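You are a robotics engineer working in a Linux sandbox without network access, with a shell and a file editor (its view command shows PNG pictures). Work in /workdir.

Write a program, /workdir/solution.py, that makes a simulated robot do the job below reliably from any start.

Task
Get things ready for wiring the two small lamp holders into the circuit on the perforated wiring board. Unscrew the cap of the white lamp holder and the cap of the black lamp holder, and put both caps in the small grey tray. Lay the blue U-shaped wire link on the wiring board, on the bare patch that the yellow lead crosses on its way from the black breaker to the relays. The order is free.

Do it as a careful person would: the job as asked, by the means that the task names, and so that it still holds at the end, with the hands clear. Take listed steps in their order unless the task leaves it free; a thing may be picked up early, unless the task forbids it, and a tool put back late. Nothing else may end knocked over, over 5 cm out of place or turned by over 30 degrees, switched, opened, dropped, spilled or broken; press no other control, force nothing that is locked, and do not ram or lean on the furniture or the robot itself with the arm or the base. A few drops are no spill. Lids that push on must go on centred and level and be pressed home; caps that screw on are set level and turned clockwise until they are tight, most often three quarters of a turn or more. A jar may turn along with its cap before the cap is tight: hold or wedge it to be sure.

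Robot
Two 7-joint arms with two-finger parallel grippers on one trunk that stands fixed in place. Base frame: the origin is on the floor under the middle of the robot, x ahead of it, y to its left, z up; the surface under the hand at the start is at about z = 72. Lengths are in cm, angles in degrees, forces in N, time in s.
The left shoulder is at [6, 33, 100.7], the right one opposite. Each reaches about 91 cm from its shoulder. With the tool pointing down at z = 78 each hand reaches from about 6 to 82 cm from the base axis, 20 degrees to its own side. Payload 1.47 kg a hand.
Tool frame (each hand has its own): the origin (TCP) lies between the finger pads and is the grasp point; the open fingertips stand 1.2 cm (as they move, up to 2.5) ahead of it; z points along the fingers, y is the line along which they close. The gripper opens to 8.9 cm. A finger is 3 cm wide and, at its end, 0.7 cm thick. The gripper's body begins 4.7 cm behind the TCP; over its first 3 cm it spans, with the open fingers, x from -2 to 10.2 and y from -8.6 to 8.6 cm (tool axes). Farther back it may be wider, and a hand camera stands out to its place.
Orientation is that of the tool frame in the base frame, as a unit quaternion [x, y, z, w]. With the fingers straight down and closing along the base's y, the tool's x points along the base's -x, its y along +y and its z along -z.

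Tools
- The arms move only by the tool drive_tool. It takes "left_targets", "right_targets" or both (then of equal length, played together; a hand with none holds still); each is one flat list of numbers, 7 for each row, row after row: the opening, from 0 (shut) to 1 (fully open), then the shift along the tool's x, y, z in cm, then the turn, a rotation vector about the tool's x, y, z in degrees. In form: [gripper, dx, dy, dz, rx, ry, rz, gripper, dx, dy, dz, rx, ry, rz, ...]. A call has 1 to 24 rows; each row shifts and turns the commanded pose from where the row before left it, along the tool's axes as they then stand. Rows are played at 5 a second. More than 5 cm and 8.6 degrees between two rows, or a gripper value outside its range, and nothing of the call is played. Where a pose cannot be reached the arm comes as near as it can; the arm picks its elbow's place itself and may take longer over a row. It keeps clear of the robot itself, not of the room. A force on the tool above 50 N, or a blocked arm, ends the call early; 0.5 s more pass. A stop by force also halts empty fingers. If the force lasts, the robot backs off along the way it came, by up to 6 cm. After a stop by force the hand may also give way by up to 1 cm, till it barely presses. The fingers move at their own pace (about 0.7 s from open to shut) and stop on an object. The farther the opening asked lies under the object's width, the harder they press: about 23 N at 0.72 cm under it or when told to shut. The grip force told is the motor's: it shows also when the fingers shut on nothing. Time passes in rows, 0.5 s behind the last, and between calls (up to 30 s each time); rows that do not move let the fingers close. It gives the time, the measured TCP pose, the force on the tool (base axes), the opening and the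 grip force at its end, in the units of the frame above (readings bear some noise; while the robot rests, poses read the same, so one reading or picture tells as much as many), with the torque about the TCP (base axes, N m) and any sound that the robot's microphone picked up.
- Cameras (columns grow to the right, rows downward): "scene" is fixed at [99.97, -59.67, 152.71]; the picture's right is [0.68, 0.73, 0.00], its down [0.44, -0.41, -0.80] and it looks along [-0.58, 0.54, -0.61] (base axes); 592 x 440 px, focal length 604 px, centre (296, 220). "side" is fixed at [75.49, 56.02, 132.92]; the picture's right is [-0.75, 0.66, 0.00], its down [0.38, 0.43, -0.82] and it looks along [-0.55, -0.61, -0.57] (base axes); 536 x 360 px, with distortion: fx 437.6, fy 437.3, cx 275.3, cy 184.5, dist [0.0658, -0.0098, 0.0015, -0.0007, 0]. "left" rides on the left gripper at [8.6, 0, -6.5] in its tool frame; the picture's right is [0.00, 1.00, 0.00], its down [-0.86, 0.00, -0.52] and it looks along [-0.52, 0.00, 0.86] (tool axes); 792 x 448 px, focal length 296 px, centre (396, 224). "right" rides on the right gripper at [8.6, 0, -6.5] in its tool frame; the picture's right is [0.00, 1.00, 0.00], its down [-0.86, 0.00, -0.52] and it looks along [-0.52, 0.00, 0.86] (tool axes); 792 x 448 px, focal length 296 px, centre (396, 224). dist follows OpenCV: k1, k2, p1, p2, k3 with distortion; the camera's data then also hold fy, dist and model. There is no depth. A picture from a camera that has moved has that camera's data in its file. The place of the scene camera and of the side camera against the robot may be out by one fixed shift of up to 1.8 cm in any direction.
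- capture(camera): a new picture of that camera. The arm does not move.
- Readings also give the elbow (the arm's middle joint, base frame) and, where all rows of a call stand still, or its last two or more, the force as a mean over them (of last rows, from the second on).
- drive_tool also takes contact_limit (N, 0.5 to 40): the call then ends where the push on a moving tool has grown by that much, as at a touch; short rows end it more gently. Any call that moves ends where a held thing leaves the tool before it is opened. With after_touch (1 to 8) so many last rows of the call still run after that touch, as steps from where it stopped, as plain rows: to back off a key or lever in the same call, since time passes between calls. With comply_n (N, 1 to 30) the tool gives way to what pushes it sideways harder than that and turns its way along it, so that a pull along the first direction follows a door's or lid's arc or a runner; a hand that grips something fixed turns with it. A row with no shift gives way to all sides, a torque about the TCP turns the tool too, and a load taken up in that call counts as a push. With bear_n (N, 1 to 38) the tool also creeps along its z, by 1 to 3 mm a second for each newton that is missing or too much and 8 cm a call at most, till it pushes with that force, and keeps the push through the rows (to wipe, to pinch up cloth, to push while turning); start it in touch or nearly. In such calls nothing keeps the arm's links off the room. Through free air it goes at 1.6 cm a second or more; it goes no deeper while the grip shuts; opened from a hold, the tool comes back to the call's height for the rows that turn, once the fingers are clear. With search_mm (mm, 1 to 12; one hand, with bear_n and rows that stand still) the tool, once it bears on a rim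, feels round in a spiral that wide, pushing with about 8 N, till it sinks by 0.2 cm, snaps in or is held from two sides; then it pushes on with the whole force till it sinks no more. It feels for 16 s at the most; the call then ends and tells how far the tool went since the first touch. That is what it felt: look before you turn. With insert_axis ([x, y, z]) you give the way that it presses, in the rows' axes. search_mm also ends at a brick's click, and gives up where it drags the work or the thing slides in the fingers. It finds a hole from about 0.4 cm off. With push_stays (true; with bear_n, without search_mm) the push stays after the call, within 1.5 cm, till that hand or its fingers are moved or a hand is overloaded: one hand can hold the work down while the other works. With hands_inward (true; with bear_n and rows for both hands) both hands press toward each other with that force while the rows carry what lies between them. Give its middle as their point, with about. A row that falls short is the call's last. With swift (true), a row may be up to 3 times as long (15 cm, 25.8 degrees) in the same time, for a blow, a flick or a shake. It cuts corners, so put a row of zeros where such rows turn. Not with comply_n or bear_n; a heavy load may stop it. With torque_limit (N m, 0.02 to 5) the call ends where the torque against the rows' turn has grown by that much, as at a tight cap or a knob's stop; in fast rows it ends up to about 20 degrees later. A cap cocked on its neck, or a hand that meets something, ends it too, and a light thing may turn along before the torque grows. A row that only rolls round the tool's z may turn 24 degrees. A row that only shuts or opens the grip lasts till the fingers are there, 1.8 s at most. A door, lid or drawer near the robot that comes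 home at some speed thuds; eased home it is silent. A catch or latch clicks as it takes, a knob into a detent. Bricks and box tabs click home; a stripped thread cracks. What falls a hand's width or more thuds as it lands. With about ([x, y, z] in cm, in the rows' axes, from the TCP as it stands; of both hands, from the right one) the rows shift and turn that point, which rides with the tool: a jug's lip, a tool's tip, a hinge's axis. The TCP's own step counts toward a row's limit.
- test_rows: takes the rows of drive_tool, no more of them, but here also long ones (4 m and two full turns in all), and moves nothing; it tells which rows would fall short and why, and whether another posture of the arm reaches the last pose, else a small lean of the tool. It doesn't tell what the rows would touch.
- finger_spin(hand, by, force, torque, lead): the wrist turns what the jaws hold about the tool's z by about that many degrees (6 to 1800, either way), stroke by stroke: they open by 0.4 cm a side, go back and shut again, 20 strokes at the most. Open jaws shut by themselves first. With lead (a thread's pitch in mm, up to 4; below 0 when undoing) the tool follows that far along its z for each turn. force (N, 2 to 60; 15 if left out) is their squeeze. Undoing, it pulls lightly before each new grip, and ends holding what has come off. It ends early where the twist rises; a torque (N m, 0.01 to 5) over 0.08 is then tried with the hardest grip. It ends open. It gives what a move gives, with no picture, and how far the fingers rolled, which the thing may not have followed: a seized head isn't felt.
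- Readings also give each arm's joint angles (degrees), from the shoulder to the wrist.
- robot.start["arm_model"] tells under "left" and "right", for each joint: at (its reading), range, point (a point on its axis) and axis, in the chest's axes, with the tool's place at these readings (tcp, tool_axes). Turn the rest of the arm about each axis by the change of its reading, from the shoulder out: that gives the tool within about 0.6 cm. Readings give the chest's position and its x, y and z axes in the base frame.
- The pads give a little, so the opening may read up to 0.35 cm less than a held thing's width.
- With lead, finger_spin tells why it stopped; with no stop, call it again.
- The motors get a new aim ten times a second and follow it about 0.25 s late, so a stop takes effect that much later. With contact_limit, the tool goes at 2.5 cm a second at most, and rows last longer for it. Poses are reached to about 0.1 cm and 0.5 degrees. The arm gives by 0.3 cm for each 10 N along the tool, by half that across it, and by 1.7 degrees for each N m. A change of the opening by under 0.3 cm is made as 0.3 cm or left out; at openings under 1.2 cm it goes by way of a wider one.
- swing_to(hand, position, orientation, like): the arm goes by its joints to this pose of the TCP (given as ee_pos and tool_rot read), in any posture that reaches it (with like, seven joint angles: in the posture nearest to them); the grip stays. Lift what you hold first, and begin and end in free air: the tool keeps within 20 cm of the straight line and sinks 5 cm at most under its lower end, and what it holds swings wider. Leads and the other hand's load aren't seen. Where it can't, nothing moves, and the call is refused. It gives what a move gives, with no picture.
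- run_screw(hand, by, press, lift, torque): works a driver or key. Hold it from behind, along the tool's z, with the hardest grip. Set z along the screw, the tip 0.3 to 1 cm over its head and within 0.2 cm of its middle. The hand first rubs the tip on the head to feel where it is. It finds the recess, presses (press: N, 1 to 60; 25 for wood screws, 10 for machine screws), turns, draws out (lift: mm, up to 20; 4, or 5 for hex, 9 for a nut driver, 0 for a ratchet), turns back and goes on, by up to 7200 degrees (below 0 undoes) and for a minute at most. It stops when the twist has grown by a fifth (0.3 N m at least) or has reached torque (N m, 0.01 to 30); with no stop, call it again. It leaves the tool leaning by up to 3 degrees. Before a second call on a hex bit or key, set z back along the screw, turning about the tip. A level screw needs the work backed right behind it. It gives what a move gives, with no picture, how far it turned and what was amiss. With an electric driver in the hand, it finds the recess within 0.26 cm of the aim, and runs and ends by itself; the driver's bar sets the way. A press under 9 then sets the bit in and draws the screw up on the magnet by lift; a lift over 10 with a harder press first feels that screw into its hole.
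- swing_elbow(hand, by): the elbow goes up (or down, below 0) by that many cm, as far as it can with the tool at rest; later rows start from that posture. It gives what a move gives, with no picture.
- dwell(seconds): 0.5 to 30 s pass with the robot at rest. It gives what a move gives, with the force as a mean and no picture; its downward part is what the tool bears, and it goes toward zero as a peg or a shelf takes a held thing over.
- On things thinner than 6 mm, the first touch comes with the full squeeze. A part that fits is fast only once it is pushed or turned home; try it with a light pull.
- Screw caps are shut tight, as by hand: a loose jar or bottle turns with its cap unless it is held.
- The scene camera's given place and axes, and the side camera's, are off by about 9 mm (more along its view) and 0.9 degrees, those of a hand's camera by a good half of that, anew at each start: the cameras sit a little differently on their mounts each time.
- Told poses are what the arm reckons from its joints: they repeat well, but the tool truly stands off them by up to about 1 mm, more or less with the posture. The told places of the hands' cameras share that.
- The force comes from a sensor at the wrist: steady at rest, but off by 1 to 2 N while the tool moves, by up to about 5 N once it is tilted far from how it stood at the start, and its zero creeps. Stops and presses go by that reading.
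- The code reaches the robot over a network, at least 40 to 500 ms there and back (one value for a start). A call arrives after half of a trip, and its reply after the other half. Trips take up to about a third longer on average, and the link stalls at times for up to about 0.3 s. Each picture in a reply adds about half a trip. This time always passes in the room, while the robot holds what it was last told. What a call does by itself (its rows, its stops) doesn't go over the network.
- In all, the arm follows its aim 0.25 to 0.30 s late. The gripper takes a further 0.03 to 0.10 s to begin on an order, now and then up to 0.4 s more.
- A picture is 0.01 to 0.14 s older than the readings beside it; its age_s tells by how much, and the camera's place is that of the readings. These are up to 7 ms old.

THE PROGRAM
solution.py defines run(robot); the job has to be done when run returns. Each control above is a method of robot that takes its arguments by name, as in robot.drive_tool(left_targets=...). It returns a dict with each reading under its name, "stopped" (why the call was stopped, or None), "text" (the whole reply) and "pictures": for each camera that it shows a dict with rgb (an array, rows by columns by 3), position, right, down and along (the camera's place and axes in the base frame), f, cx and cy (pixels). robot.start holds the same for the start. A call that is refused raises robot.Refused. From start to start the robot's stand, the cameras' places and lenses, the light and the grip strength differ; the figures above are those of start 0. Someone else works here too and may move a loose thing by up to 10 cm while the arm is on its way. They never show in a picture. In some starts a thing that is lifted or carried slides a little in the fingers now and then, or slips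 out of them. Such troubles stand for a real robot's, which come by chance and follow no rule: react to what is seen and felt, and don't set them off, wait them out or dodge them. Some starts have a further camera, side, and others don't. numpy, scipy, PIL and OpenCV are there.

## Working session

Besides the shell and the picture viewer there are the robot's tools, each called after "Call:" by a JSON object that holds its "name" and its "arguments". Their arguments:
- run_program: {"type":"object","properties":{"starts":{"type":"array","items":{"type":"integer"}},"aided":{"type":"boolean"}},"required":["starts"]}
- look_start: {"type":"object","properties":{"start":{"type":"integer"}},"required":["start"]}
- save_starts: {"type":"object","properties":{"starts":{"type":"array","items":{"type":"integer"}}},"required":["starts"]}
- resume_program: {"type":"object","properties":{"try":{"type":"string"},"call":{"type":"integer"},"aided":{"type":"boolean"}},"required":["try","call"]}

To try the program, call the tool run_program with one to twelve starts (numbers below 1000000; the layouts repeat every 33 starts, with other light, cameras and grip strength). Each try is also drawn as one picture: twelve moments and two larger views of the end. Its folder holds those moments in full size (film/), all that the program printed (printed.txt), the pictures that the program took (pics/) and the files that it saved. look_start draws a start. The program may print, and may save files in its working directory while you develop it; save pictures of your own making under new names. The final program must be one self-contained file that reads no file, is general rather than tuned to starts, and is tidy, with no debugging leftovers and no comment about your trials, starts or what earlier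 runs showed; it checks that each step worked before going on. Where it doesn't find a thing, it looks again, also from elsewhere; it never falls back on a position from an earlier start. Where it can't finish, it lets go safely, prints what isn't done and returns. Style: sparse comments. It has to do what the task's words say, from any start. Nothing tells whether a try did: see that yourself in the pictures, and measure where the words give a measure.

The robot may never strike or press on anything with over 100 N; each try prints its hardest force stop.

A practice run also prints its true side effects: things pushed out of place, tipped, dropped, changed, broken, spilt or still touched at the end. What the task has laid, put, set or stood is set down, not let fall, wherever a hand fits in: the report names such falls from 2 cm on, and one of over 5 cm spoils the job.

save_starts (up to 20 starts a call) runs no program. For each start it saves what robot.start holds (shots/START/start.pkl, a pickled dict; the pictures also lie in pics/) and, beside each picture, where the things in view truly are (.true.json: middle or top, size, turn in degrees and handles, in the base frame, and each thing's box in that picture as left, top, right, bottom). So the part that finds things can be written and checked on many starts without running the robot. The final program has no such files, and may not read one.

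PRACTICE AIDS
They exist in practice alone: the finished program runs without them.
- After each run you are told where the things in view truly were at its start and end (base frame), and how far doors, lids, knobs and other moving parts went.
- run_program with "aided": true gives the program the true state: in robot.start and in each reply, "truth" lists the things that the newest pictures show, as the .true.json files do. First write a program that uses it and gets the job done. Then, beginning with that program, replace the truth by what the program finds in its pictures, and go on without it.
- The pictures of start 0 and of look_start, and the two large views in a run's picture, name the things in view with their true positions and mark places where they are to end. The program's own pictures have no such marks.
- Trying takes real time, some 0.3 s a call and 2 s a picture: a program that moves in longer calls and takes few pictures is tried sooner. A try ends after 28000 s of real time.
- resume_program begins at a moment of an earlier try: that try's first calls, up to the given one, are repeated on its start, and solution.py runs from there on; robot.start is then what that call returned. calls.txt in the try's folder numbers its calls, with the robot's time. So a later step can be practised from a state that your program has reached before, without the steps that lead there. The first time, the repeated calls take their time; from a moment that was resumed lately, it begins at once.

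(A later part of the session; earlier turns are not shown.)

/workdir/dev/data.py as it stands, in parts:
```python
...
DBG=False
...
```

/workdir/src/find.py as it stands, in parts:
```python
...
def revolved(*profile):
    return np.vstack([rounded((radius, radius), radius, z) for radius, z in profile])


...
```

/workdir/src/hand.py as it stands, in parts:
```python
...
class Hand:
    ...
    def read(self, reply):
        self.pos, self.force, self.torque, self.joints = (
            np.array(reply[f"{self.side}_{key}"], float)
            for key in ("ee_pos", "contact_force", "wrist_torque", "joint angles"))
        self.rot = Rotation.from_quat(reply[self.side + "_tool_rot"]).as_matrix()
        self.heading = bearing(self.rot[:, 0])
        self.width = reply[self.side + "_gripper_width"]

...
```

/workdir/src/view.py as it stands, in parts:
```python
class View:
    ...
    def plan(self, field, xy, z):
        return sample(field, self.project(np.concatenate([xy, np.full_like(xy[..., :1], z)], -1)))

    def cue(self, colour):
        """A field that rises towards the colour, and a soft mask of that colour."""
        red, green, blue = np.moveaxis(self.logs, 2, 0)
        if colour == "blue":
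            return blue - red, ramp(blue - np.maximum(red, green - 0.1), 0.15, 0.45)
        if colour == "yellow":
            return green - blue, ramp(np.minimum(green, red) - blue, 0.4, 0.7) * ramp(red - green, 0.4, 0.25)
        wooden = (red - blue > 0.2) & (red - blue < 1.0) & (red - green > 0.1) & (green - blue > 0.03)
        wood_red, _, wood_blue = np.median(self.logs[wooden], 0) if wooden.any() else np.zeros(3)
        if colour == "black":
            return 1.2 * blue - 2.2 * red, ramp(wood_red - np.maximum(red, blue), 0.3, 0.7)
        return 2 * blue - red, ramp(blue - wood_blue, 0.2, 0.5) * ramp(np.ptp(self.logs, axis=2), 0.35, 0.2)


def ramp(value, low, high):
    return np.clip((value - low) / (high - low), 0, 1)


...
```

```bash
cd /workdir && cat src/find.py && cat dev/a1.py && cat dev/a2.py && cat dev/spy.py && cat dev/data.py dev/hide.py dev/mk.sh
```

```text
def grid(centre, half, step):
    axes = [np.arange(-h, h + step / 2, step) + c for c, h in zip(centre, half)]
    return np.stack(np.meshgrid(*axes, indexing="ij"), -1)


def turned(xy, angle):
    c, s = direction(angle)
    return np.asarray(xy) @ np.array([[c, s], [-s, c]])


def placed(shape, pose):
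    return np.column_stack([turned(shape[:, :2], pose[2]) + pose[:2], shape[:, 2] + DESK])


def within(point, pose, half):
    return bool(np.all(np.abs(turned(point[:2] - pose[:2], -pose[2])) < half))


def rounded(half, radius, z):
    ring = direction(np.arange(7.5, 360, 15)).T
    return np.column_stack([np.sign(ring) * (np.array(half) - radius) + radius * ring, np.full(len(ring), z)])


def revolved(*profile):
    return np.vstack([rounded((radius, radius), radius, z) for radius, z in profile])


BODY = revolved((1.85, 0), (1.9, 3.5))
CAP = revolved((1.72, 0), (1.72, 1.5), (0.68, 2.7))
HOLDER = np.vstack([BODY, CAP + [0, 0, 3.5]])
TRAY = np.vstack([rounded((8.3, 5.8), 1, 0), rounded((8.5, 6), 1, 2.2)])
BOARD = np.vstack([rounded((9.7, 12.25), 1.2, 0), rounded((9.7, 12.25), 1.2, 0.6), rounded((8.9, 11.4), 1, 1.6)])
LINK = np.array([(x, side * y) for side in (1, -1) for x, y in (
    (-1.5, 0.1), (-1.4, 0.35), (-1.2, 0.53), (-0.9, 0.63), (-0.55, 0.66), (-0.2, 0.6), (0.15, 0.54), (0.5, 0.52))])
LEAD = np.array([(-6.6, 12.6, 2.6), (-5.2, 13.9, 2.8), (-3.3, 12.3, 3.2), (-2.3, 10.5, 3.6), (-1.3, 8.7, 4.0),
                 (0.4, 6.5, 5.2), (0.3, 4.0, 6.4), (0.2, 1.5, 7.6)])
TRAY_FLOOR = 0.4
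WORK_AREA = (42.0, 0.0), (18.0, 48.0)


def seen_mean(values, least=0.5):
    seen = np.isfinite(values)
    return values[seen].sum() / max(seen.sum(), least * len(values))


def outline(view, points, count=72):
    hull = view.hull(points)
    loop = np.vstack([hull, hull[:1]])
    length = np.r_[0, np.cumsum(np.linalg.norm(np.diff(loop, axis=0), axis=1))]
    at = np.linspace(0, length[-1], count, endpoint=False)
    rim = np.column_stack([np.interp(at, length, loop[:, k]) for k in (0, 1)])
    along = np.roll(rim, -1, 0) - np.roll(rim, 1, 0)
    return rim, along[:, ::-1] * [1, -1] / (np.linalg.norm(along, axis=1, keepdims=True) + 1e-6)


def fit_outline(view, cue, shape, pose, turns, least=0.6):
    field, mask = cue
    per_cm = view.focal / np.linalg.norm(view.pos - [*pose[:2], DESK])

    def contrast(values, gap):
        rim, out = outline(view, placed(shape, [*values, 0]))
        step = sample(field, rim - gap * out) - sample(field, rim + gap * out)
        return seen_mean(np.tanh(step / 0.45), least)

    values, steps = pose[:2 + turns], np.array([0.5, 0.5, 3])[:2 + turns]
    for gap, scale in ((0.8, 1), (0.3, 0.4)):
        _, values = climb(lambda v: contrast(v, gap * per_cm), values, steps * scale)
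    _, values = climb(lambda v: contrast(v, 1.3), values, steps * 0.15)
    pose = np.array([*values, 0][:3])
    rim, out = outline(view, placed(shape, pose))
    inside = seen_mean(sample(mask, rim - 0.5 * per_cm * out), 0.1)
    outside = seen_mean(1 - sample(mask, rim + 0.8 * per_cm * out), 0.1)
    return max(contrast(values, max(2, 0.2 * per_cm)), 0) * ramp(inside, 0.1, 0.65) * outside, pose


def peaks(view, mask, z, half, margin, angles, area, count):
    xy = grid(area[0], np.add(area[1], max(half) + 4), 0.5)
    plan = np.nan_to_num(view.plan(mask, xy, z) - 0.5)
    offsets = grid((0, 0), [np.ceil(np.hypot(*half) + margin + 2)] * 2, 0.5)
    replies = []
    for angle in angles:
        edge = (np.abs(turned(offsets, -angle)) - half).max(-1)
        inner, outer = (edge < 0) & (edge > -2), (edge > margin) & (edge < margin + 1.5)
        replies.append(cv2.filter2D(plan, -1, inner / inner.sum() - outer / outer.sum()))
    reply, best = np.max(replies, 0), np.argmax(replies, 0)
    reply[(np.abs(xy - area[0]) > area[1]).any(-1)] = 0
    for _ in range(count):
        at = np.unravel_index(reply.argmax(), reply.shape)
        if reply[at] < 0.15:
            return
        yield np.array([*xy[at], angles[best[at]]])
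        reply[np.linalg.norm(xy - xy[at], axis=-1) < 2.5] = 0


def find_box(view, shape):
    cue, (*half, top) = view.cue("white"), shape.max(0)
    return [fit_outline(view, cue, shape, pose, True)
            for pose in peaks(view, cue[1], DESK + top / 2, half, 0.7, range(-90, 90, 5), WORK_AREA, 3)]


def find_board(view):
    """Board outlines, turned so that the yellow lead runs where it belongs."""
    yellow = view.cue("yellow")[1]
    nearby = np.pad(grid((0, 0), (1.2, 1.2), 0.1).reshape(-1, 2), ((0, 0), (0, 1)))
    fits = []
    for score, pose in find_box(view, BOARD):
        for turn in (0, 180):
            pixels = view.project(placed(LEAD, pose + [0, 0, turn])[:, None] + nearby)
            share = np.nan_to_num(sample(yellow, pixels)).mean(1)
            if DBG and score>0.5: print(round(score,2),turn,share)
            if np.mean((share > 0.015) & (share < 0.4)) >= 0.5:
                fits.append((score, pose + [0, 0, turn]))
    return fits


def find_round(view, cue, shape, area=WORK_AREA):
    height = DESK + (shape[:, 2].min() + shape[:, 2].max()) / 2
    return [fit_outline(view, cue, shape, pose, False)
            for pose in peaks(view, cue[1], height, (1.6, 1.6), 1.5, [0], area, 8)]


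def find_cap_in_tray(view, colour, tray):
    if colour == "black":
        fits = find_round(view, view.cue(colour), CAP + [0, 0, TRAY_FLOOR], (tray[:2], (7, 7)))
        return [fit for fit in fits if within(fit[1], tray, (7.5, 5))]
    # white on grey shows best by the dark hole in its top
    spots = turned(grid((0, 0), (7.2, 4.7), 0.08).reshape(-1, 2), tray[2]) + tray[:2]
    light, top = view.logs.mean(2), DESK + TRAY_FLOOR + CAP[:, 2].max()
    around = view.plan(light, spots[:, None] + revolved((0.55, 0), (1.0, 0))[::2, :2], top).min(1)
    depth = np.nan_to_num(around - view.plan(light, spots, top))
    return [(ramp(depth.max(), 0, 0.6), np.array([*spots[depth.argmax()], 0]))]


def find_link(view, floor):
    mask = view.cue("blue")[1]
    xy = grid(*WORK_AREA, 0.12)
    _, _, stats, middles = cv2.connectedComponentsWithStats(np.uint8(view.plan(mask, xy, DESK) > 0.4))
    around = np.vstack([LINK * [1, 0] + [0.6, 0], (LINK + [0.6, 0]) * 1.9 - [0.6, 0]])
    fits = []
    for (*_, width, height, area), middle in zip(stats, middles):
        if not (25 < area < 400 and 10 < max(width, height) < 45):
            continue
        seen = xy[0, 0] + 0.12 * middle[::-1]
        z = DESK
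        for _ in range(2):
            spot = seen + (view.pos[:2] - seen) * (z - DESK) / (view.pos[2] - DESK)
            z = floor(spot) + 0.15
        spot = seen + (view.pos[:2] - seen) * (z - DESK) / (view.pos[2] - DESK)

        def score(pose):
            on, off = (view.plan(mask, turned(points, pose[2]) + pose[:2], z) for points in (LINK, around))
            return seen_mean(on, 0.8) - seen_mean(off)

        start = max(([*spot + 0.6 * direction(angle), angle] for angle in range(0, 360, 15)), key=score)
        fits.append(climb(score, start, np.array([0.15, 0.15, 8])))
    return fits

def run(robot):
    L,R=Hand(robot,'left'),Hand(robot,'right')
    T=robot.T
    C=lambda n:np.array(T[n].get('centre',T[n].get('top')))
    for h in (L,R):
        h.move([33,20*h.sign,103],180); h.look()
    R.move([30,-38,103])
    B=C('black lamp holder')[1]
    h=L
    for name,spot in (('black',(40.8,12.6+B)),('white',(35.6,12.6+B))):
        def st(tag):
            b,c=T[name+' lamp holder'],T[name+' holder cap']
            LOG(name,tag,robot.n,'body',b['centre'],b['yaw'],b['tilt'],'cap',c['centre'][2],c['tilt'],'rel',wrap(c['yaw']-b['yaw']),'tcp',h.pos,'F',h.force-zero,'T',round(h.torque[2]-tz,3),'w',h.width,'j7',h.joints[6])
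        h.opening=6.5
        for k in range(3):
            p=C(name+' lamp holder')
            hd=h.heading-h.sign*h.wrist_at(p,h.heading)-15
            h.move([*p[:2],max(h.pos[2]-8,88)],hd)
            h.move([*p[:2],86],hd); h.look()
            if np.linalg.norm(C(name+' lamp holder')-p)<1: break
        h.move([*p[:2],78.55],step=2,contact_limit=5)
        h.look()
        zero,tz=h.force.copy(),h.torque[2]
        h.grip(0); st('centre')
        h.grip(5.5); h.roll(-90)
        for k in range(3):
            if k: h.roll(-210)
            h.move([*p[:2],78.55])
            zero,tz=h.force.copy(),h.torque[2]
            h.grip(0); st('shut')
            if k==0:
                print('grip',robot.last[h.side+'_grip_force'])
                h.press(19,zero); st('pressed')
                for j in range(3):
                    h.roll(20,10); st('roll')
                h.press(9,zero)
                h.roll(150); st('roll')
            else:
                h.press(9,zero); st('pressed')
                for j in range(3 if k==2 else 1):
                    h.roll(70 if k==2 else 210); st('roll')
            h.press(1,zero); st('unload')
            if k<2: h.grip(5.5)
        z=h.pos[2]
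        h.look()
        ok=h.rise(z+1.0,step=0.4); st('lift'); h.look()
        q=p[:2]+4.5*direction(bearing(np.array(spot)-p[:2]))
        ok=ok and h.move([*q,z+1.0],0,step=1.5); st('aside'); h.look()
        ok=ok and h.move([*spot,z+1.0],0,step=2); st('over'); h.look()
        if ok:
            h.rise(z-2.3,step=1); h.lower_to_touch(z-4); st('down')
            h.grip(4.7)
        else: print('LOST',name); h.look(); h.grip(6.5)
        h.rise(88); st('released'); h.look()
    L.move([33,20,103],180); L.look(); L.move([30,38,103])
    h=R; h.opening=3.6
    for k in range(3):
        p=C('blue wire link'); hd=T['blue wire link']['yaw']
        h.move([*p[:2],max(h.pos[2]-8,88)],hd)
        h.move([*p[:2],82],hd); h.look()
        if np.linalg.norm(C('blue wire link')-p)<0.5: break
    h.rise(75.3,step=2,contact_limit=5); h.look()
    h.lower_to_touch(73.5); z=h.pos[2]; LOG('touch',h.pos,h.force)
    h.grip(0); LOG('shut',h.width,h.force,T['blue wire link'])
    g=C('free corner of the practice board')
    ok=h.rise(z+3,step=1); h.look()
    ok=ok and h.move([g[0]+1.5,g[1]+10,z+3],90,step=2); h.look(); LOG(T['blue wire link'],h.pos,h.width)
    ok=ok and h.move([g[0]+1.5,g[1]+0.5,z+3],90,step=1.5,contact_limit=5); h.look(); LOG(T['blue wire link'],h.pos,h.width,h.force)
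    if ok:
        h.lower_to_touch(z+0.8); LOG('touch',h.pos,h.force)
        h.grip(2.4)
        h.rise(z+3,step=1); h.move([g[0]+1.5,g[1]+6,z+4],step=2)
    else: print('LOST link'); h.look()
    h.rise(90); h.look()
    h.opening=8.9
    h.move([33,-20,103],180); h.look()

def run(robot):
    L,R=Hand(robot,'left'),Hand(robot,'right')
    T=robot.T
    C=lambda n:np.array(T[n].get('centre',T[n].get('top')))
    for h in (L,R):
        h.move([46,14*h.sign+(0 if h.sign>0 else -10),103],0); h.look()
    R.move([30,-38,103],0)
    h=L
    for name,mode in (('black','boss'),('white','dome')):
        def st(tag):
            b,c=T[name+' lamp holder'],T[name+' holder cap']
            print(name,tag,'body',b['centre'],b['yaw'],b['tilt'],'rel',wrap(c['yaw']-b['yaw']),'tcp',h.pos,'F',h.force-zero,'T',round(h.torque[2]-tz,3),'w',h.width,robot.last['left_grip_force'])
        h.opening=6.5
        p=C(name+' lamp holder')
        h.move([*p[:2],88],-30); h.look()
        h.move([*p[:2],82],-30); h.look()
        h.move([*p[:2],78.55],step=2,contact_limit=5)
        zero,tz=h.force.copy(),h.torque[2]
        h.grip(0);h.grip(5.5); h.roll(-90);h.grip(0);h.grip(5.5)
        if mode=='boss':
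            h.rise(80.2);h.grip(0)
        else:
            h.rise(81.2);h.grip(2.2);h.lower_to_touch(78.5)
        st('set')
        h.press(15,zero);st('15')
        h.press(30,zero);st('30')
        for j in range(3):
            h.roll(15,5);st('roll')
        h.press(1,zero);st('unload')
        h.grip(6.5);h.rise(88)

import pickle
_LOG=open('log.txt','w')
def LOG(*a):
    print(*a,file=_LOG,flush=True)
class Spy:
    def __init__(s,robot):
        s._r=robot; s.start=robot.start; s.Refused=robot.Refused; s.T={}; s.n=0; s.last=robot.start; s.shots=[]; s.note(robot.start,'start')
    def note(s,o,name):
        if 'left_ee_pos' in o: s.last=o
        for t in o.get('truth') or []:
            k=t['name']; c=t.get('centre',t.get('top'))
            if k in s.T and c is not None:
                p=s.T[k]; d=np.array(c)-p.get('centre',p.get('top'))
                held=min(np.linalg.norm(np.array(s.last[h+'_ee_pos'])-c)+(0 if s.last[h+'_grip_force']>8 and s.last[h+'_gripper_width']>0.5 else 99) for h in('left','right'))<6
                if np.linalg.norm(d)>0.7 and not held:
                    m=f"MOVED call {s.n} {k} {p.get('centre',p.get('top'))}->{c} yaw {p.get('yaw')}->{t.get('yaw')} tilt {t.get('tilt')} L {s.last['left_ee_pos']} R {s.last['right_ee_pos']}"
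                    print(m);LOG(m)
            s.T[k]=t
        if o.get('stopped'): LOG('STOP',s.n,o['stopped'])
        if name=='capture':
            pickle.dump(dict(T=dict(s.T),seen=o.get('truth'),pictures=o['pictures'],last={k:v for k,v in s.last.items() if k not in('pictures','truth','arm_model')}),open(f'cap{s.n:03d}.pkl','wb'))
        return o
    def __getattr__(s,name):
        def call(**k):
            s.n+=1
            return s.note(getattr(s._r,name)(**k),name)
        return call
_run=run
def run(robot):
    np.set_printoptions(precision=2,suppress=True,linewidth=200)
    _run(Spy(robot))
import sys,pickle,glob,os,time,json
sys.path.insert(0,'/workdir/dev');from mont import mont
def LOG(*a): pass
DBG=False
for f in SRC: exec(open('/workdir/src/'+f).read())
np.set_printoptions(precision=2,suppress=True,linewidth=200)
_cal={}
def cal(s,h):
    if (s,h) not in _cal:
        d=pickle.load(open(f'/workdir/shots/{s}/start.pkl','rb'))
        _cal[s,h]=calibrate(d['pictures'][h],np.array(d[h+'_ee_pos']),Rotation.from_quat(d[h+'_tool_rot']).as_matrix(),d[h+'_gripper_width'])
    return _cal[s,h]
def mkview(s,h,pic,last):
    q,sh,tu=cal(s,h);R=Rotation.from_quat(last[h+'_tool_rot']).as_matrix()
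    v=View(pic,R@sh,Rotation.from_rotvec(R@tu,degrees=True).as_matrix());v.bgr=pic['rgb'][...,::-1].copy();v.last=last;v.h=h
    return v
def views(run):
    s=int(run.split('start')[1]);out=[]
    for f in sorted(glob.glob(f'/workdir/runs/{run}/cap*.pkl')):
        o=pickle.load(open(f,'rb'));h,pic=list(o['pictures'].items())[0]
        v=mkview(s,h,pic,o['last']);v.T=o['T'];v.seen={t['name']:t for t in o['seen'] or []};v.n=int(f[-7:-4]);v.run=run;out.append(v)
    return out
def startview(s,h):
    d=pickle.load(open(f'/workdir/shots/{s}/start.pkl','rb'));v=mkview(s,h,d['pictures'][h],d)
    v.T={}
    for f in glob.glob(f'/workdir/shots/{s}/pics/*.true.json'):
        for t in json.load(open(f))['things']: v.T[t['name']]=t
    v.seen=v.T;v.n=0;v.run=f'shot{s}';return v
def rect(v,z,x0,x1,y0,y1,S,grid=0):
    X,Y=np.meshgrid(np.arange(x0*S,x1*S)/S,np.arange(y0*S,y1*S)/S,indexing='ij')
    m=v.project(np.stack([X,Y,X*0+z],-1)).astype(np.float32)
    im=cv2.remap(v.bgr,m[...,0],m[...,1],cv2.INTER_CUBIC)
    if grid:
        for x in range(int(np.ceil(x0/grid))*grid,int(x1)+1,grid):
            cv2.line(im,(0,int((x-x0)*S)),(8,int((x-x0)*S)),(0,255,0),1);cv2.putText(im,str(x),(8,int((x-x0)*S)+4),0,0.4,(0,0,255))
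            for y in range(int(np.ceil(y0/grid))*grid,int(y1)+1,grid): cv2.circle(im,(int((y-y0)*S),int((x-x0)*S)),1,(0,255,0),-1)
        for y in range(int(np.ceil(y0/grid))*grid,int(y1)+1,grid):
            cv2.putText(im,str(y),(int((y-y0)*S)-6,12),0,0.4,(0,0,255))
    return im
def hide_hand(v,held=False):
    L=v.last;h=v.h;pos=np.array(L[h+'_ee_pos']);rot=Rotation.from_quat(L[h+'_tool_rot']).as_matrix();w=L[h+'_gripper_width']
    tip=tip_reach(w)
    for side in(1,-1):
        v.hide(np.array([(x,side*(w/2+y),tip-back) for x in(-1.8,1.8) for back,outer in((-0.15,0.9),(1.0,1.6),(3.3,2.3),(4.8,2.9)) for y in(-0.2,outer)])@rot.T+pos)
    if L[h+'_grip_force']>8 and w>2.5: v.hide(revolved((2,-3.3),(2,0))+pos)
#!/bin/bash
cd /workdir; cat "$@" > solution.py
```

View /workdir/start0/pics/000_scene.png

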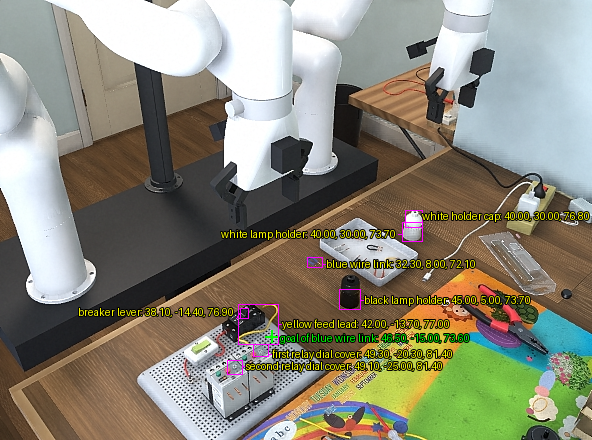

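```bash
cd /workdir && cat dev/v4.py; echo ------; cat dev/v5.py; echo -----; cat dev/v6.py; echo ----; cat dev/show.py dev/mont.py; ls runs; ls runs/011_start4; python dev/show.py runs/011_start4 2 1.0 2 4 8 10 2>&1 | tail -3
```

```text
import warnings;warnings.simplefilter('ignore')
SRC=['hand.py','view.py','find.py'];exec(open('/workdir/dev/data.py').read());exec(open('/workdir/dev/hide.py').read())
from collections import defaultdict
res=defaultdict(list)
def judge(key,v,fits,c,yaw=None,per=360):
    fits=sorted(fits,key=lambda f:-f[0])
    good=[f for f in fits if np.linalg.norm(f[1][:2]-c[:2])<1.2];bad=[f for f in fits if np.linalg.norm(f[1][:2]-c[:2])>=1.2 or (yaw is not None and abs(wrap(f[1][2]-yaw,per))>90)]
    g=good[0] if good else (0,np.full(3,np.nan))
    res[key].append([g[0],bad[0][0] if bad else 0,*(g[1][:2]-c[:2]),0 if yaw is None else wrap(g[1][2]-yaw,per)])
for r in ['009_start0']+[f'010_start{s}' for s in range(1,9)]:
    V=views(r)
    for v in V: hide_hand(v)
    B=V[0].T['black lamp holder']['centre'][1]
    floor=lambda xy:73.6 if abs(xy[0]-44)<9.7 and abs(xy[1]-B+27)<12.2 else 72.4 if abs(xy[0]-38)<8.5 and abs(xy[1]-B-13)<6 else 72
    C=lambda v,n:np.array(v.T[n]['centre'])
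    for i in(0,1,7,14,16): judge(f'tray{i}',V[i],find_box(V[i],TRAY),np.array([38,B+13]),0,180)
    for i in(1,20,len(V)-2,len(V)-1): judge(f'board{i if i<21 else i-len(V)}',V[i],find_board(V[i]),np.array([44,B-27]),0,360)
    for i in(0,1,2): judge(f'black{i}',V[i],find_round(V[i],V[i].cue('black'),HOLDER),C(V[i],'black lamp holder'))
    for i in(0,1,9): judge(f'white{i}',V[i],find_round(V[i],V[i].cue('white'),HOLDER),C(V[i],'white lamp holder'))
    for i in(6,7,8,16): judge(f'blackbody{i}',V[i],find_round(V[i],V[i].cue('black'),BODY),C(V[i],'black lamp holder'))
    for i in(13,14,15,16): judge(f'whitebody{i}',V[i],find_round(V[i],V[i].cue('white'),BODY),C(V[i],'white lamp holder'))
    for i in(8,15,16): judge(f'blackcap{i}',V[i],find_cap_in_tray(V[i],'black',np.array([38,B+13,0])),C(V[i],'black holder cap'))
    for i in(15,16,17): judge(f'whitecap{i}',V[i],find_cap_in_tray(V[i],'white',np.array([38,B+13,0])),C(V[i],'white holder cap'))
    for i in(0,8): judge(f'nowhitecap{i}',V[i],find_cap_in_tray(V[i],'white',np.array([38,B+13,0])),np.zeros(3))
    for i in(0,): judge(f'noblackcap{i}',V[i],find_cap_in_tray(V[i],'black',np.array([38,B+13,0])),np.zeros(3))
    for i in(19,20): judge(f'boardlocal{i}',V[i],[fit_outline(V[i],V[i].cue('white'),BOARD,np.array([44.3,B-27,0.5]),True,0.15)],np.array([44,B-27]),0)
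    for i in(0,1,17,18,len(V)-2,len(V)-1): judge(f'link{i if i<21 else i-len(V)}',V[i],find_link(V[i],floor),C(V[i],'blue wire link'),V[i].T['blue wire link']['yaw'])
for k,a in res.items():
    a=np.array(a);print(f'{k:12s} score',np.sort(a[:,0])[[0,1,4,-1]],'false',np.sort(a[:,1])[-2:],'err mean',np.nanmean(a[:,2:],0),'max',np.nanmax(abs(a[:,2:]),0))
------
SRC=['hand.py','view.py','find.py'];exec(open('/workdir/dev/data.py').read());exec(open('/workdir/dev/hide.py').read())
DBG=True
ims=[]
for s in(1,4,7):
    V=views(f'010_start{s}')
    for i in(1,-2):
        v=V[i];hide_hand(v);print(s,i);find_board(v)
        m=np.nan_to_num(v.cue('white')[1]);y=np.nan_to_num(v.cue('yellow')[1])
        if s!=4: ims+=[v.bgr,np.uint8(np.dstack([m,np.maximum(m,y),np.maximum(m,y)])*255)]
mont(ims,'viz/a.png',2,0.8)
-----
import warnings;warnings.simplefilter('ignore')
SRC=['hand.py','view.py','find.py'];exec(open('/workdir/dev/data.py').read());exec(open('/workdir/dev/hide.py').read())
A=[]
for s in range(40):
    for h in('left','right'):
        v=startview(s,h);hide_hand(v);B=v.T['black lamp holder']['centre'][1]
        red,green,blue=np.moveaxis(v.logs,2,0)
        wooden = (red - blue > 0.2) & (red - blue < 1.0) & (red - green > 0.1) & (green - blue > 0.03)
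        w=np.median(v.logs[wooden],0)
        g=lambda c,half,z:np.array([np.nanmedian(v.plan(v.logs[...,k],grid(c,half,0.2),z)) for k in range(3)])
        t=g((40,B+13),(4,3),72.4);wh=g((40,B+25),(0.9,0.9),75);bd=g((48,B-19),(2,2),73.6);bk=g((45,B),(1,1),75);lw=g((45,B-8),(3,2),72)
        A.append([w[0],w[0]-w[2],lw[0]-w[0],lw[0]-lw[2],t[0]-t[2],wh[0]-wh[2],bd[0]-bd[2],w[0]-w[2]-(wh[0]-wh[2]),t[2]-w[2],wh[2]-w[2],bd[2]-w[2],w[0]-bk[0],cal(s,h)[0]])
A=np.array(A)
for n,a in zip('woodR woodwarm localR localwarm traywarm whitewarm boardwarm dwarm trayB whiteB boardB blackR calq'.split(),A.T): print(n,np.nanpercentile(a,[0,5,50,95,100]))
----
import sys,pickle,glob,numpy as np,cv2
sys.path.insert(0,'/workdir/dev');from mont import mont
d=sys.argv[1];cols=int(sys.argv[2]);sc=float(sys.argv[3])
ims=[]
for n in sys.argv[4:]:
    o=pickle.load(open(f'{d}/cap{int(n):03d}.pkl','rb'));im=list(o['pictures'].values())[0]['rgb'][...,::-1].copy()
    cv2.putText(im,n,(5,25),0,0.9,(0,255,255),2);ims.append(im)
mont(ims,'/workdir/viz/a.png',cols,sc)
import cv2,numpy as np,sys
def mont(files,out,cols=2,scale=1.0,crop=None):
    ims=[]
    for f in files:
        im=cv2.imread(f) if isinstance(f,str) else f
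        if crop: im=im[crop[1]:crop[3],crop[0]:crop[2]]
        im=cv2.resize(im,None,fx=scale,fy=scale,interpolation=cv2.INTER_CUBIC if scale>1 else cv2.INTER_AREA)
        ims.append(im)
    h=max(i.shape[0] for i in ims);w=max(i.shape[1] for i in ims)
    rows=(len(ims)+cols-1)//cols
    M=np.zeros((rows*h,cols*w,3),np.uint8)
    for k,i in enumerate(ims):
        r,c=divmod(k,cols);M[r*h:r*h+i.shape[0],c*w:c*w+i.shape[1]]=i
    cv2.imwrite(out,M)
if __name__=='__main__':
    out=sys.argv[1];cols=int(sys.argv[2]);scale=float(sys.argv[3])
    mont(sys.argv[4:],out,cols,scale)
003_start0
004_start0
005_start0
006_start0
007_start1
007_start2
007_start3
007_start4
008_start5
009_start0
010_start1
010_start2
010_start3
010_start4
010_start5
010_start6
010_start7
010_start8
011_start4
011_start5
calls.txt
cap003.pkl
cap006.pkl
cap009.pkl
cap011.pkl
cap033.pkl
cap035.pkl
film
film.png
log.txt
pics
printed.txt
solution.py
    o=pickle.load(open(f'{d}/cap{int(n):03d}.pkl','rb'));im=list(o['pictures'].values())[0]['rgb'][...,::-1].copy()
                  ~~~~^^^^^^^^^^^^^^^^^^^^^^^^^^^^^^^^^
FileNotFoundError: [Errno 2] No such file or directory: 'runs/011_start4/cap002.pkl'
```

```bash
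cd /workdir && python dev/show.py runs/011_start4 2 1.0 3 6 9 11 2>&1 | tail -3; ls runs/010_start1; cat shots/0/pics/000_left.true.json | head -c 2500
```

```text
calls.txt
cap002.pkl
cap004.pkl
cap008.pkl
cap010.pkl
cap047.pkl
cap049.pkl
cap051.pkl
cap053.pkl
cap058.pkl
cap061.pkl
cap063.pkl
cap105.pkl
cap107.pkl
cap109.pkl
cap111.pkl
cap116.pkl
cap119.pkl
cap123.pkl
cap125.pkl
cap129.pkl
cap131.pkl
cap133.pkl
cap139.pkl
cap141.pkl
film
film.png
log.txt
pics
printed.txt
solution.py
{"time_s": 0.0, "things": [{"name": "blue wire link", "centre": [32.3, 8.0, 72.1], "size": [3.3, 1.6, 0.3], "yaw": 0.0, "tilt": 0, "foot_top_z": [72.0, 72.3], "box": [158, 0, 182, 31]}, {"name": "free corner of the practice board", "top": [46.5, -15.0, 73.6], "size": [7.0, 9.0], "yaw": -90.0}, {"name": "white lamp holder", "centre": [40.0, 30.0, 73.7], "size": [3.9, 3.7, 3.5], "yaw": -90.0, "tilt": 0, "foot_top_z": [72.0, 75.5], "box": [369, 73, 405, 103]}, {"name": "black lamp holder", "centre": [45.0, 5.0, 73.7], "size": [3.9, 3.7, 3.5], "yaw": -90.0, "tilt": 0, "foot_top_z": [72.0, 75.5], "box": [160, 120, 204, 157]}, {"name": "first relay dial cover", "centre": [49.3, -20.3, 81.4], "moves": "turns", "axis": [0.05, 1.0, 0.0], "pivot": [50.5, -20.4, 81.4], "now": -0.0, "shut_open": [0.0, 110.0]}, {"name": "first relay current dial", "centre": [49.5, -20.4, 81.1], "moves": "turns", "axis": [0.0, 0.0, -1.0], "pivot": [49.5, -20.4, 81.3], "now": 0.0, "shut_open": [0.0, 126.0]}, {"name": "first relay test button", "centre": [49.5, -21.7, 81.4], "moves": "slides", "axis": [0.0, 0.0, -1.0], "now": -0.0, "shut_open": [0.0, 0.2]}, {"name": "first relay reset button", "centre": [48.9, -22.9, 81.2], "moves": "slides", "axis": [0.0, 0.0, -1.0], "now": -0.0, "shut_open": [0.0, 0.2]}, {"name": "feed lead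 relay end", "centre": [47.0, -20.0, 79.6], "size": [2.5, 0.3, 0.4], "yaw": -3.0, "tilt": 0, "foot_top_z": [79.4, 79.8]}, {"name": "second relay dial cover", "centre": [49.1, -25.0, 81.4], "moves": "turns", "axis": [0.05, 1.0, 0.0], "pivot": [50.2, -25.1, 81.4], "now": -0.0, "shut_open": [0.0, 110.0]}, {"name": "second relay current dial", "centre": [49.2, -25.1, 81.1], "moves": "turns", "axis": [0.0, 0.0, -1.0], "pivot": [49.2, -25.1, 81.3], "now": 63.0, "shut_open": [0.0, 126.0]}, {"name": "second relay test button", "centre": [49.3, -26.4, 81.4], "moves": "slides", "axis": [0.0, 0.0, -1.0], "now": -0.0, "shut_open": [0.0, 0.2]}, {"name": "second relay reset button", "centre": [48.6, -27.6, 81.2], "moves": "slides", "axis": [0.0, 0.0, -1.0], "now": -0.0, "shut_open": [0.0, 0.2]}, {"name": "yellow feed lead", "centre": [42.0, -13.7, 77.0], "corners": [[45.8, -19.9, 79.6], [38.8, -8.0, 74.8], [37.2, -9.2, 74.5], [44.2, -20.5, 79.6]], "top_z": 79.6, "box": [0, 65, 28, 116]}, {"name": "breaker lever", "centre": [38.1, -14.4, 76.9], "moves": "turns", "axis": [1.0, 0.03, 0.0], "pivot": [38.1, -14.7, 76.2], "now": -22.0, "shut_open": [-22.0, 22.0]}, {"name": "white holder 
```

View /workdir/viz/a.png

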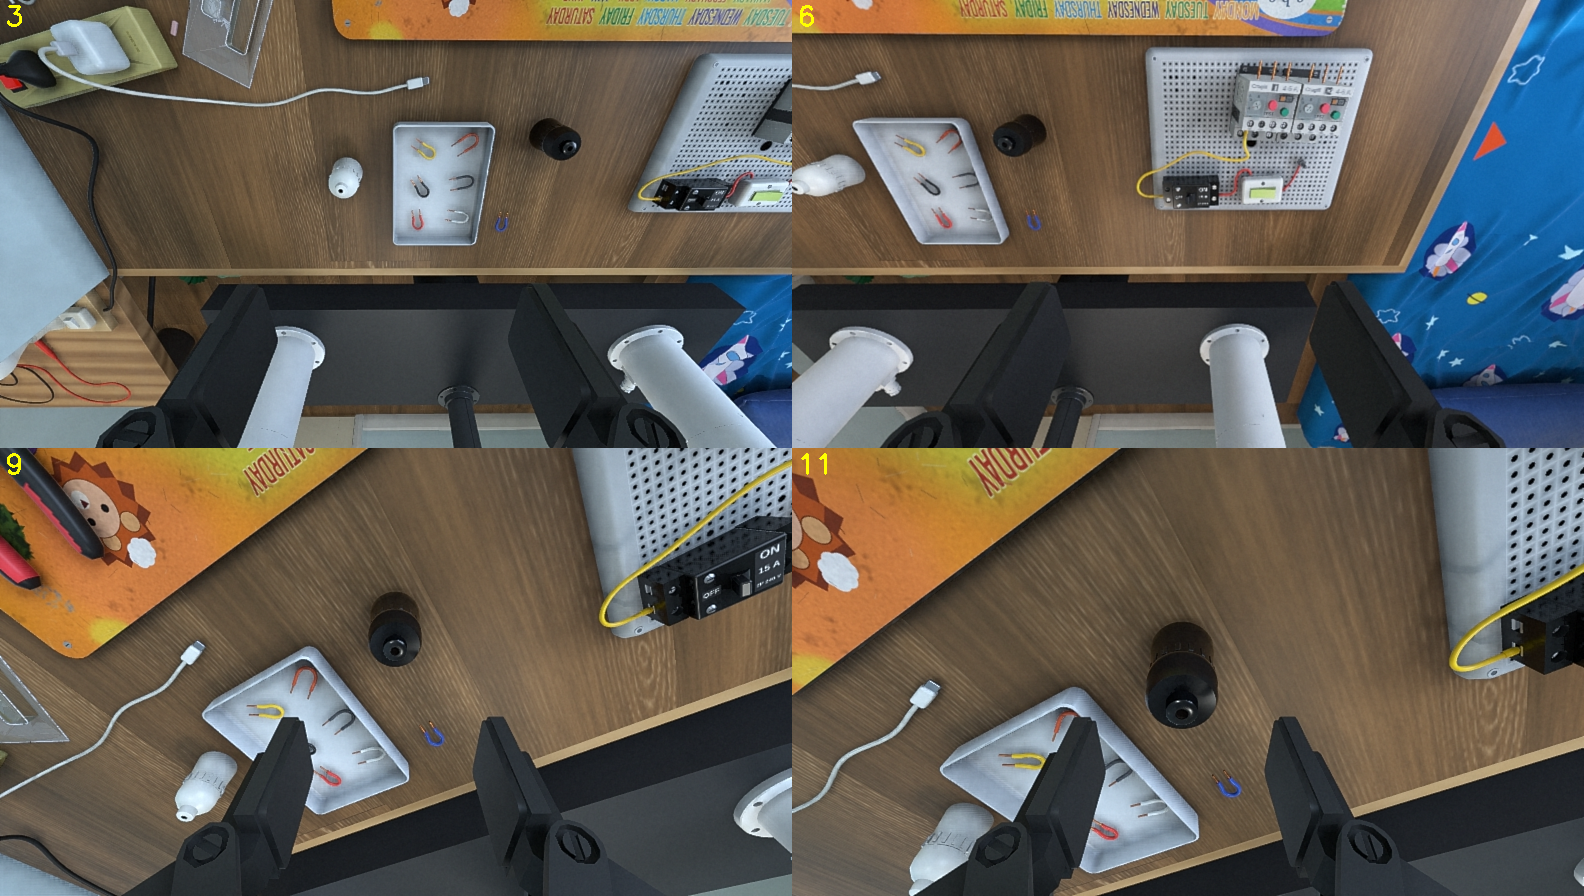

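```bash
cd /workdir && python - <<'E'
import re
p='src/view.py';s=open(p).read()
s=s.replace('''return green - blue, ramp(np.minimum(green, red) - blue, 0.4, 0.7) * ramp(red - green, 0.4, 0.25)''','''return green - blue, ramp(2 * green - red - blue, 0.15, 0.35) * (red > green - 0.05)''')
s=s.replace('''        return 2 * blue - red, ramp(blue - wood_blue, 0.2, 0.5) * ramp(np.ptp(self.logs, axis=2), 0.35, 0.2)''','''        cooler = (wood_red - wood_blue) - (red - blue)
        neutral = ramp(cooler, 0.28, 0.42) * ramp(cooler, 0.95, 0.75) * ramp(abs(2 * green - red - blue), 0.3, 0.2)
        return 2 * blue - red, neutral * ramp(blue - wood_blue, 0.3, 0.55)''')
open(p,'w').write(s)
p='src/find.py';s=open(p).read()
s=s.replace('''            if DBG and score>0.5: print(round(score,2),turn,share)
            if np.mean((share > 0.015) & (share < 0.4)) >= 0.5:''','''            if DBG and score>0.5: print(round(score,2),turn,share)
            if np.sum((share > 0.015) & (share < 0.4)) >= 3:''')
s=s.replace('''    around = view.plan(light, spots[:, None] + revolved((0.55, 0), (1.0, 0))[::2, :2], top).min(1)
    depth = np.nan_to_num(around - view.plan(light, spots, top))
    return [(ramp(depth.max(), 0, 0.6), np.array([*spots[depth.argmax()], 0]))]''','''    middle = view.plan(light, spots, top)
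    around = view.plan(light, spots[:, None] + revolved((0.55, 0), (0.8, 0), (1.1, 0))[:, :2], top).min(1)
    depth = np.nan_to_num(around - middle) * (around > np.nanmedian(middle) - 0.4)
    return [(depth.max(), np.array([*spots[depth.argmax()], 0]))]''')
open(p,'w').write(s)
E
time python dev/v4.py
```

```text
tray0        score [0.98 0.99 0.99 1.  ] false [0.5  0.51] err mean [ 0.01  0.   -0.11] max [0.36 0.31 0.69]
tray1        score [0.99 1.   1.   1.  ] false [0.47 0.52] err mean [-0.02 -0.27 -0.15] max [0.27 0.47 0.57]
tray7        score [1. 1. 1. 1.] false [0.17 0.38] err mean [ 0.09 -0.01  0.06] max [0.28 0.21 0.48]
tray14       score [0.58 0.67 0.76 0.79] false [0.62 0.65] err mean [-0.36 -0.01  0.05] max [1.04 0.19 0.95]
tray16       score [0.98 0.99 0.99 1.  ] false [0.48 0.49] err mean [ 0.08 -0.03 -0.1 ] max [0.34 0.32 0.67]
board1       score [0.65 0.66 0.68 0.71] false [0.46 0.49] err mean [ 0.29 -0.01  0.63] max [0.61 0.18 1.33]
board20      score [0. 0. 0. 0.] false [0.02 0.03] err mean [nan nan nan] max [nan nan nan]
board-2      score [0.54 0.54 0.67 0.91] false [0.26 0.3 ] err mean [-0.09  0.12 -0.24] max [0.29 0.27 1.16]
board-1      score [0.57 0.67 0.69 0.73] false [0.5 0.5] err mean [ 0.3  -0.03  0.26] max [0.8  0.21 1.13]
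black0       score [0.85 0.87 0.88 0.94] false [0.27 0.51] err mean [ 0.09 -0.04  0.  ] max [0.39 0.51 0.  ]
black1       score [0.89 0.9  0.9  0.93] false [0.43 0.45] err mean [ 0.06 -0.05  0.  ] max [0.26 0.21 0.  ]
black2       score [0.85 0.86 0.88 0.89] false [0.25 0.25] err mean [-0.02  0.07  0.  ] max [0.4  0.26 0.  ]
white0       score [0.99 0.99 0.99 1.  ] false [0.44 0.57] err mean [-0.12 -0.07  0.  ] max [0.43 0.36 0.  ]
white1       score [0.   0.96 0.99 0.99] false [0.3  0.31] err mean [-0.09 -0.49  0.  ] max [0.32 0.77 0.  ]
white9       score [0.99 1.   1.   1.  ] false [0.22 0.23] err mean [ 0.13 -0.06  0.  ] max [0.32 0.27 0.  ]
blackbody6   score [0.72 0.72 0.75 0.8 ] false [0.36 0.37] err mean [0.05 0.37 0.  ] max [0.4  0.54 0.  ]
blackbody7   score [0.   0.3  0.5  0.62] false [0.28 0.3 ] err mean [0.11 0.47 0.  ] max [0.46 1.07 0.  ]
blackbody8   score [0.55 0.59 0.64 0.68] false [0.39 0.39] err mean [0.06 0.2  0.  ] max [0.27 0.36 0.  ]
blackbody16  score [0.72 0.76 0.79 0.91] false [0.37 0.41] err mean [-0.12  0.1   0.  ] max [0.51 0.43 0.  ]
whitebody13  score [0.98 0.99 0.99 1.  ] false [0.24 0.24] err mean [ 0.12 -0.12  0.  ] max [0.32 0.31 0.  ]
whitebody14  score [0.79 0.81 0.92 0.96] false [0.25 0.27] err mean [ 0.02 -0.31  0.  ] max [0.31 0.5  0.  ]
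whitebody15  score [0.99 1.   1.   1.  ] false [0.19 0.21] err mean [-0.01 -0.27  0.  ] max [0.43 0.48 0.  ]
whitebody16  score [0.99 0.99 0.99 1.  ] false [0.7 0.7] err mean [-0.1  -0.05  0.  ] max [0.42 0.32 0.  ]
blackcap8    score [0.5  0.58 0.7  0.74] false [0.   0.06] err mean [0.1  0.01 0.  ] max [0.46 0.28 0.  ]
blackcap15   score [0.91 0.91 0.93 0.95] false [0.11 0.12] err mean [-0.01  0.01  0.  ] max [0.45 0.24 0.  ]
blackcap16   score [0.81 0.82 0.89 0.99] false [0.21 0.24] err mean [0.03 0.01 0.  ] max [0.32 0.27 0.  ]
whitecap15   score [2.19 2.23 2.34 2.48] false [0. 0.] err mean [-0.06  0.    0.  ] max [0.4  0.32 0.  ]
whitecap16   score [0.87 0.91 1.22 1.86] false [0. 0.] err mean [0.03 0.06 0.  ] max [0.24 0.34 0.  ]
whitecap17   score [0.   0.   0.   1.93] false [0.3  0.34] err mean [ 0.09 -0.18  0.  ] max [0.16 0.38 0.  ]
nowhitecap0  score [0. 0. 0. 0.] false [0.08 0.08] err mean [nan nan  0.] max [nan nan  0.]
nowhitecap8  score [0. 0. 0. 0.] false [0.27 0.27] err mean [nan nan  0.] max [nan nan  0.]
noblackcap0  score [0. 0. 0. 0.] false [0. 0.] err mean [nan nan  0.] max [nan nan  0.]
boardlocal19 score [0. 0. 0. 0.] false [0. 0.] err mean [0.26 0.08 0.34] max [0.44 0.33 0.91]
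boardlocal20 score [0.12 0.12 0.16 0.38] false [0. 0.] err mean [0.14 0.3  0.91] max [0.8  0.39 1.87]
link0        score [0.94 0.95 0.98 1.  ] false [0.32 0.34] err mean [0.03 0.07 0.6 ] max [0.33 0.3  1.56]
link1        score [0.99 0.99 1.   1.  ] false [0.41 0.48] err mean [ 0.02 -0.11  1.18] max [0.26 0.2  5.04]
link17       score [1. 1. 1. 1.] false [0. 0.] err mean [0.06 0.01 0.23] max [0.21 0.18 1.33]
link18       score [1. 1. 1. 1.] false [0. 0.] err mean [0.08 0.04 1.51] max [0.21 0.18 5.  ]
link-2       score [1. 1. 1. 1.] false [0.47 0.7 ] err mean [ 0.   -0.02 -0.02] max [0.14 0.18 4.39]
link-1       score [0.33 0.6  0.83 0.99] false [0.41 0.46] err mean [ -0.03  -0.17 -10.44] max [  0.34   0.95 121.62]
real	0m45.281s
user	0m42.848s
sys	0m1.526s
```

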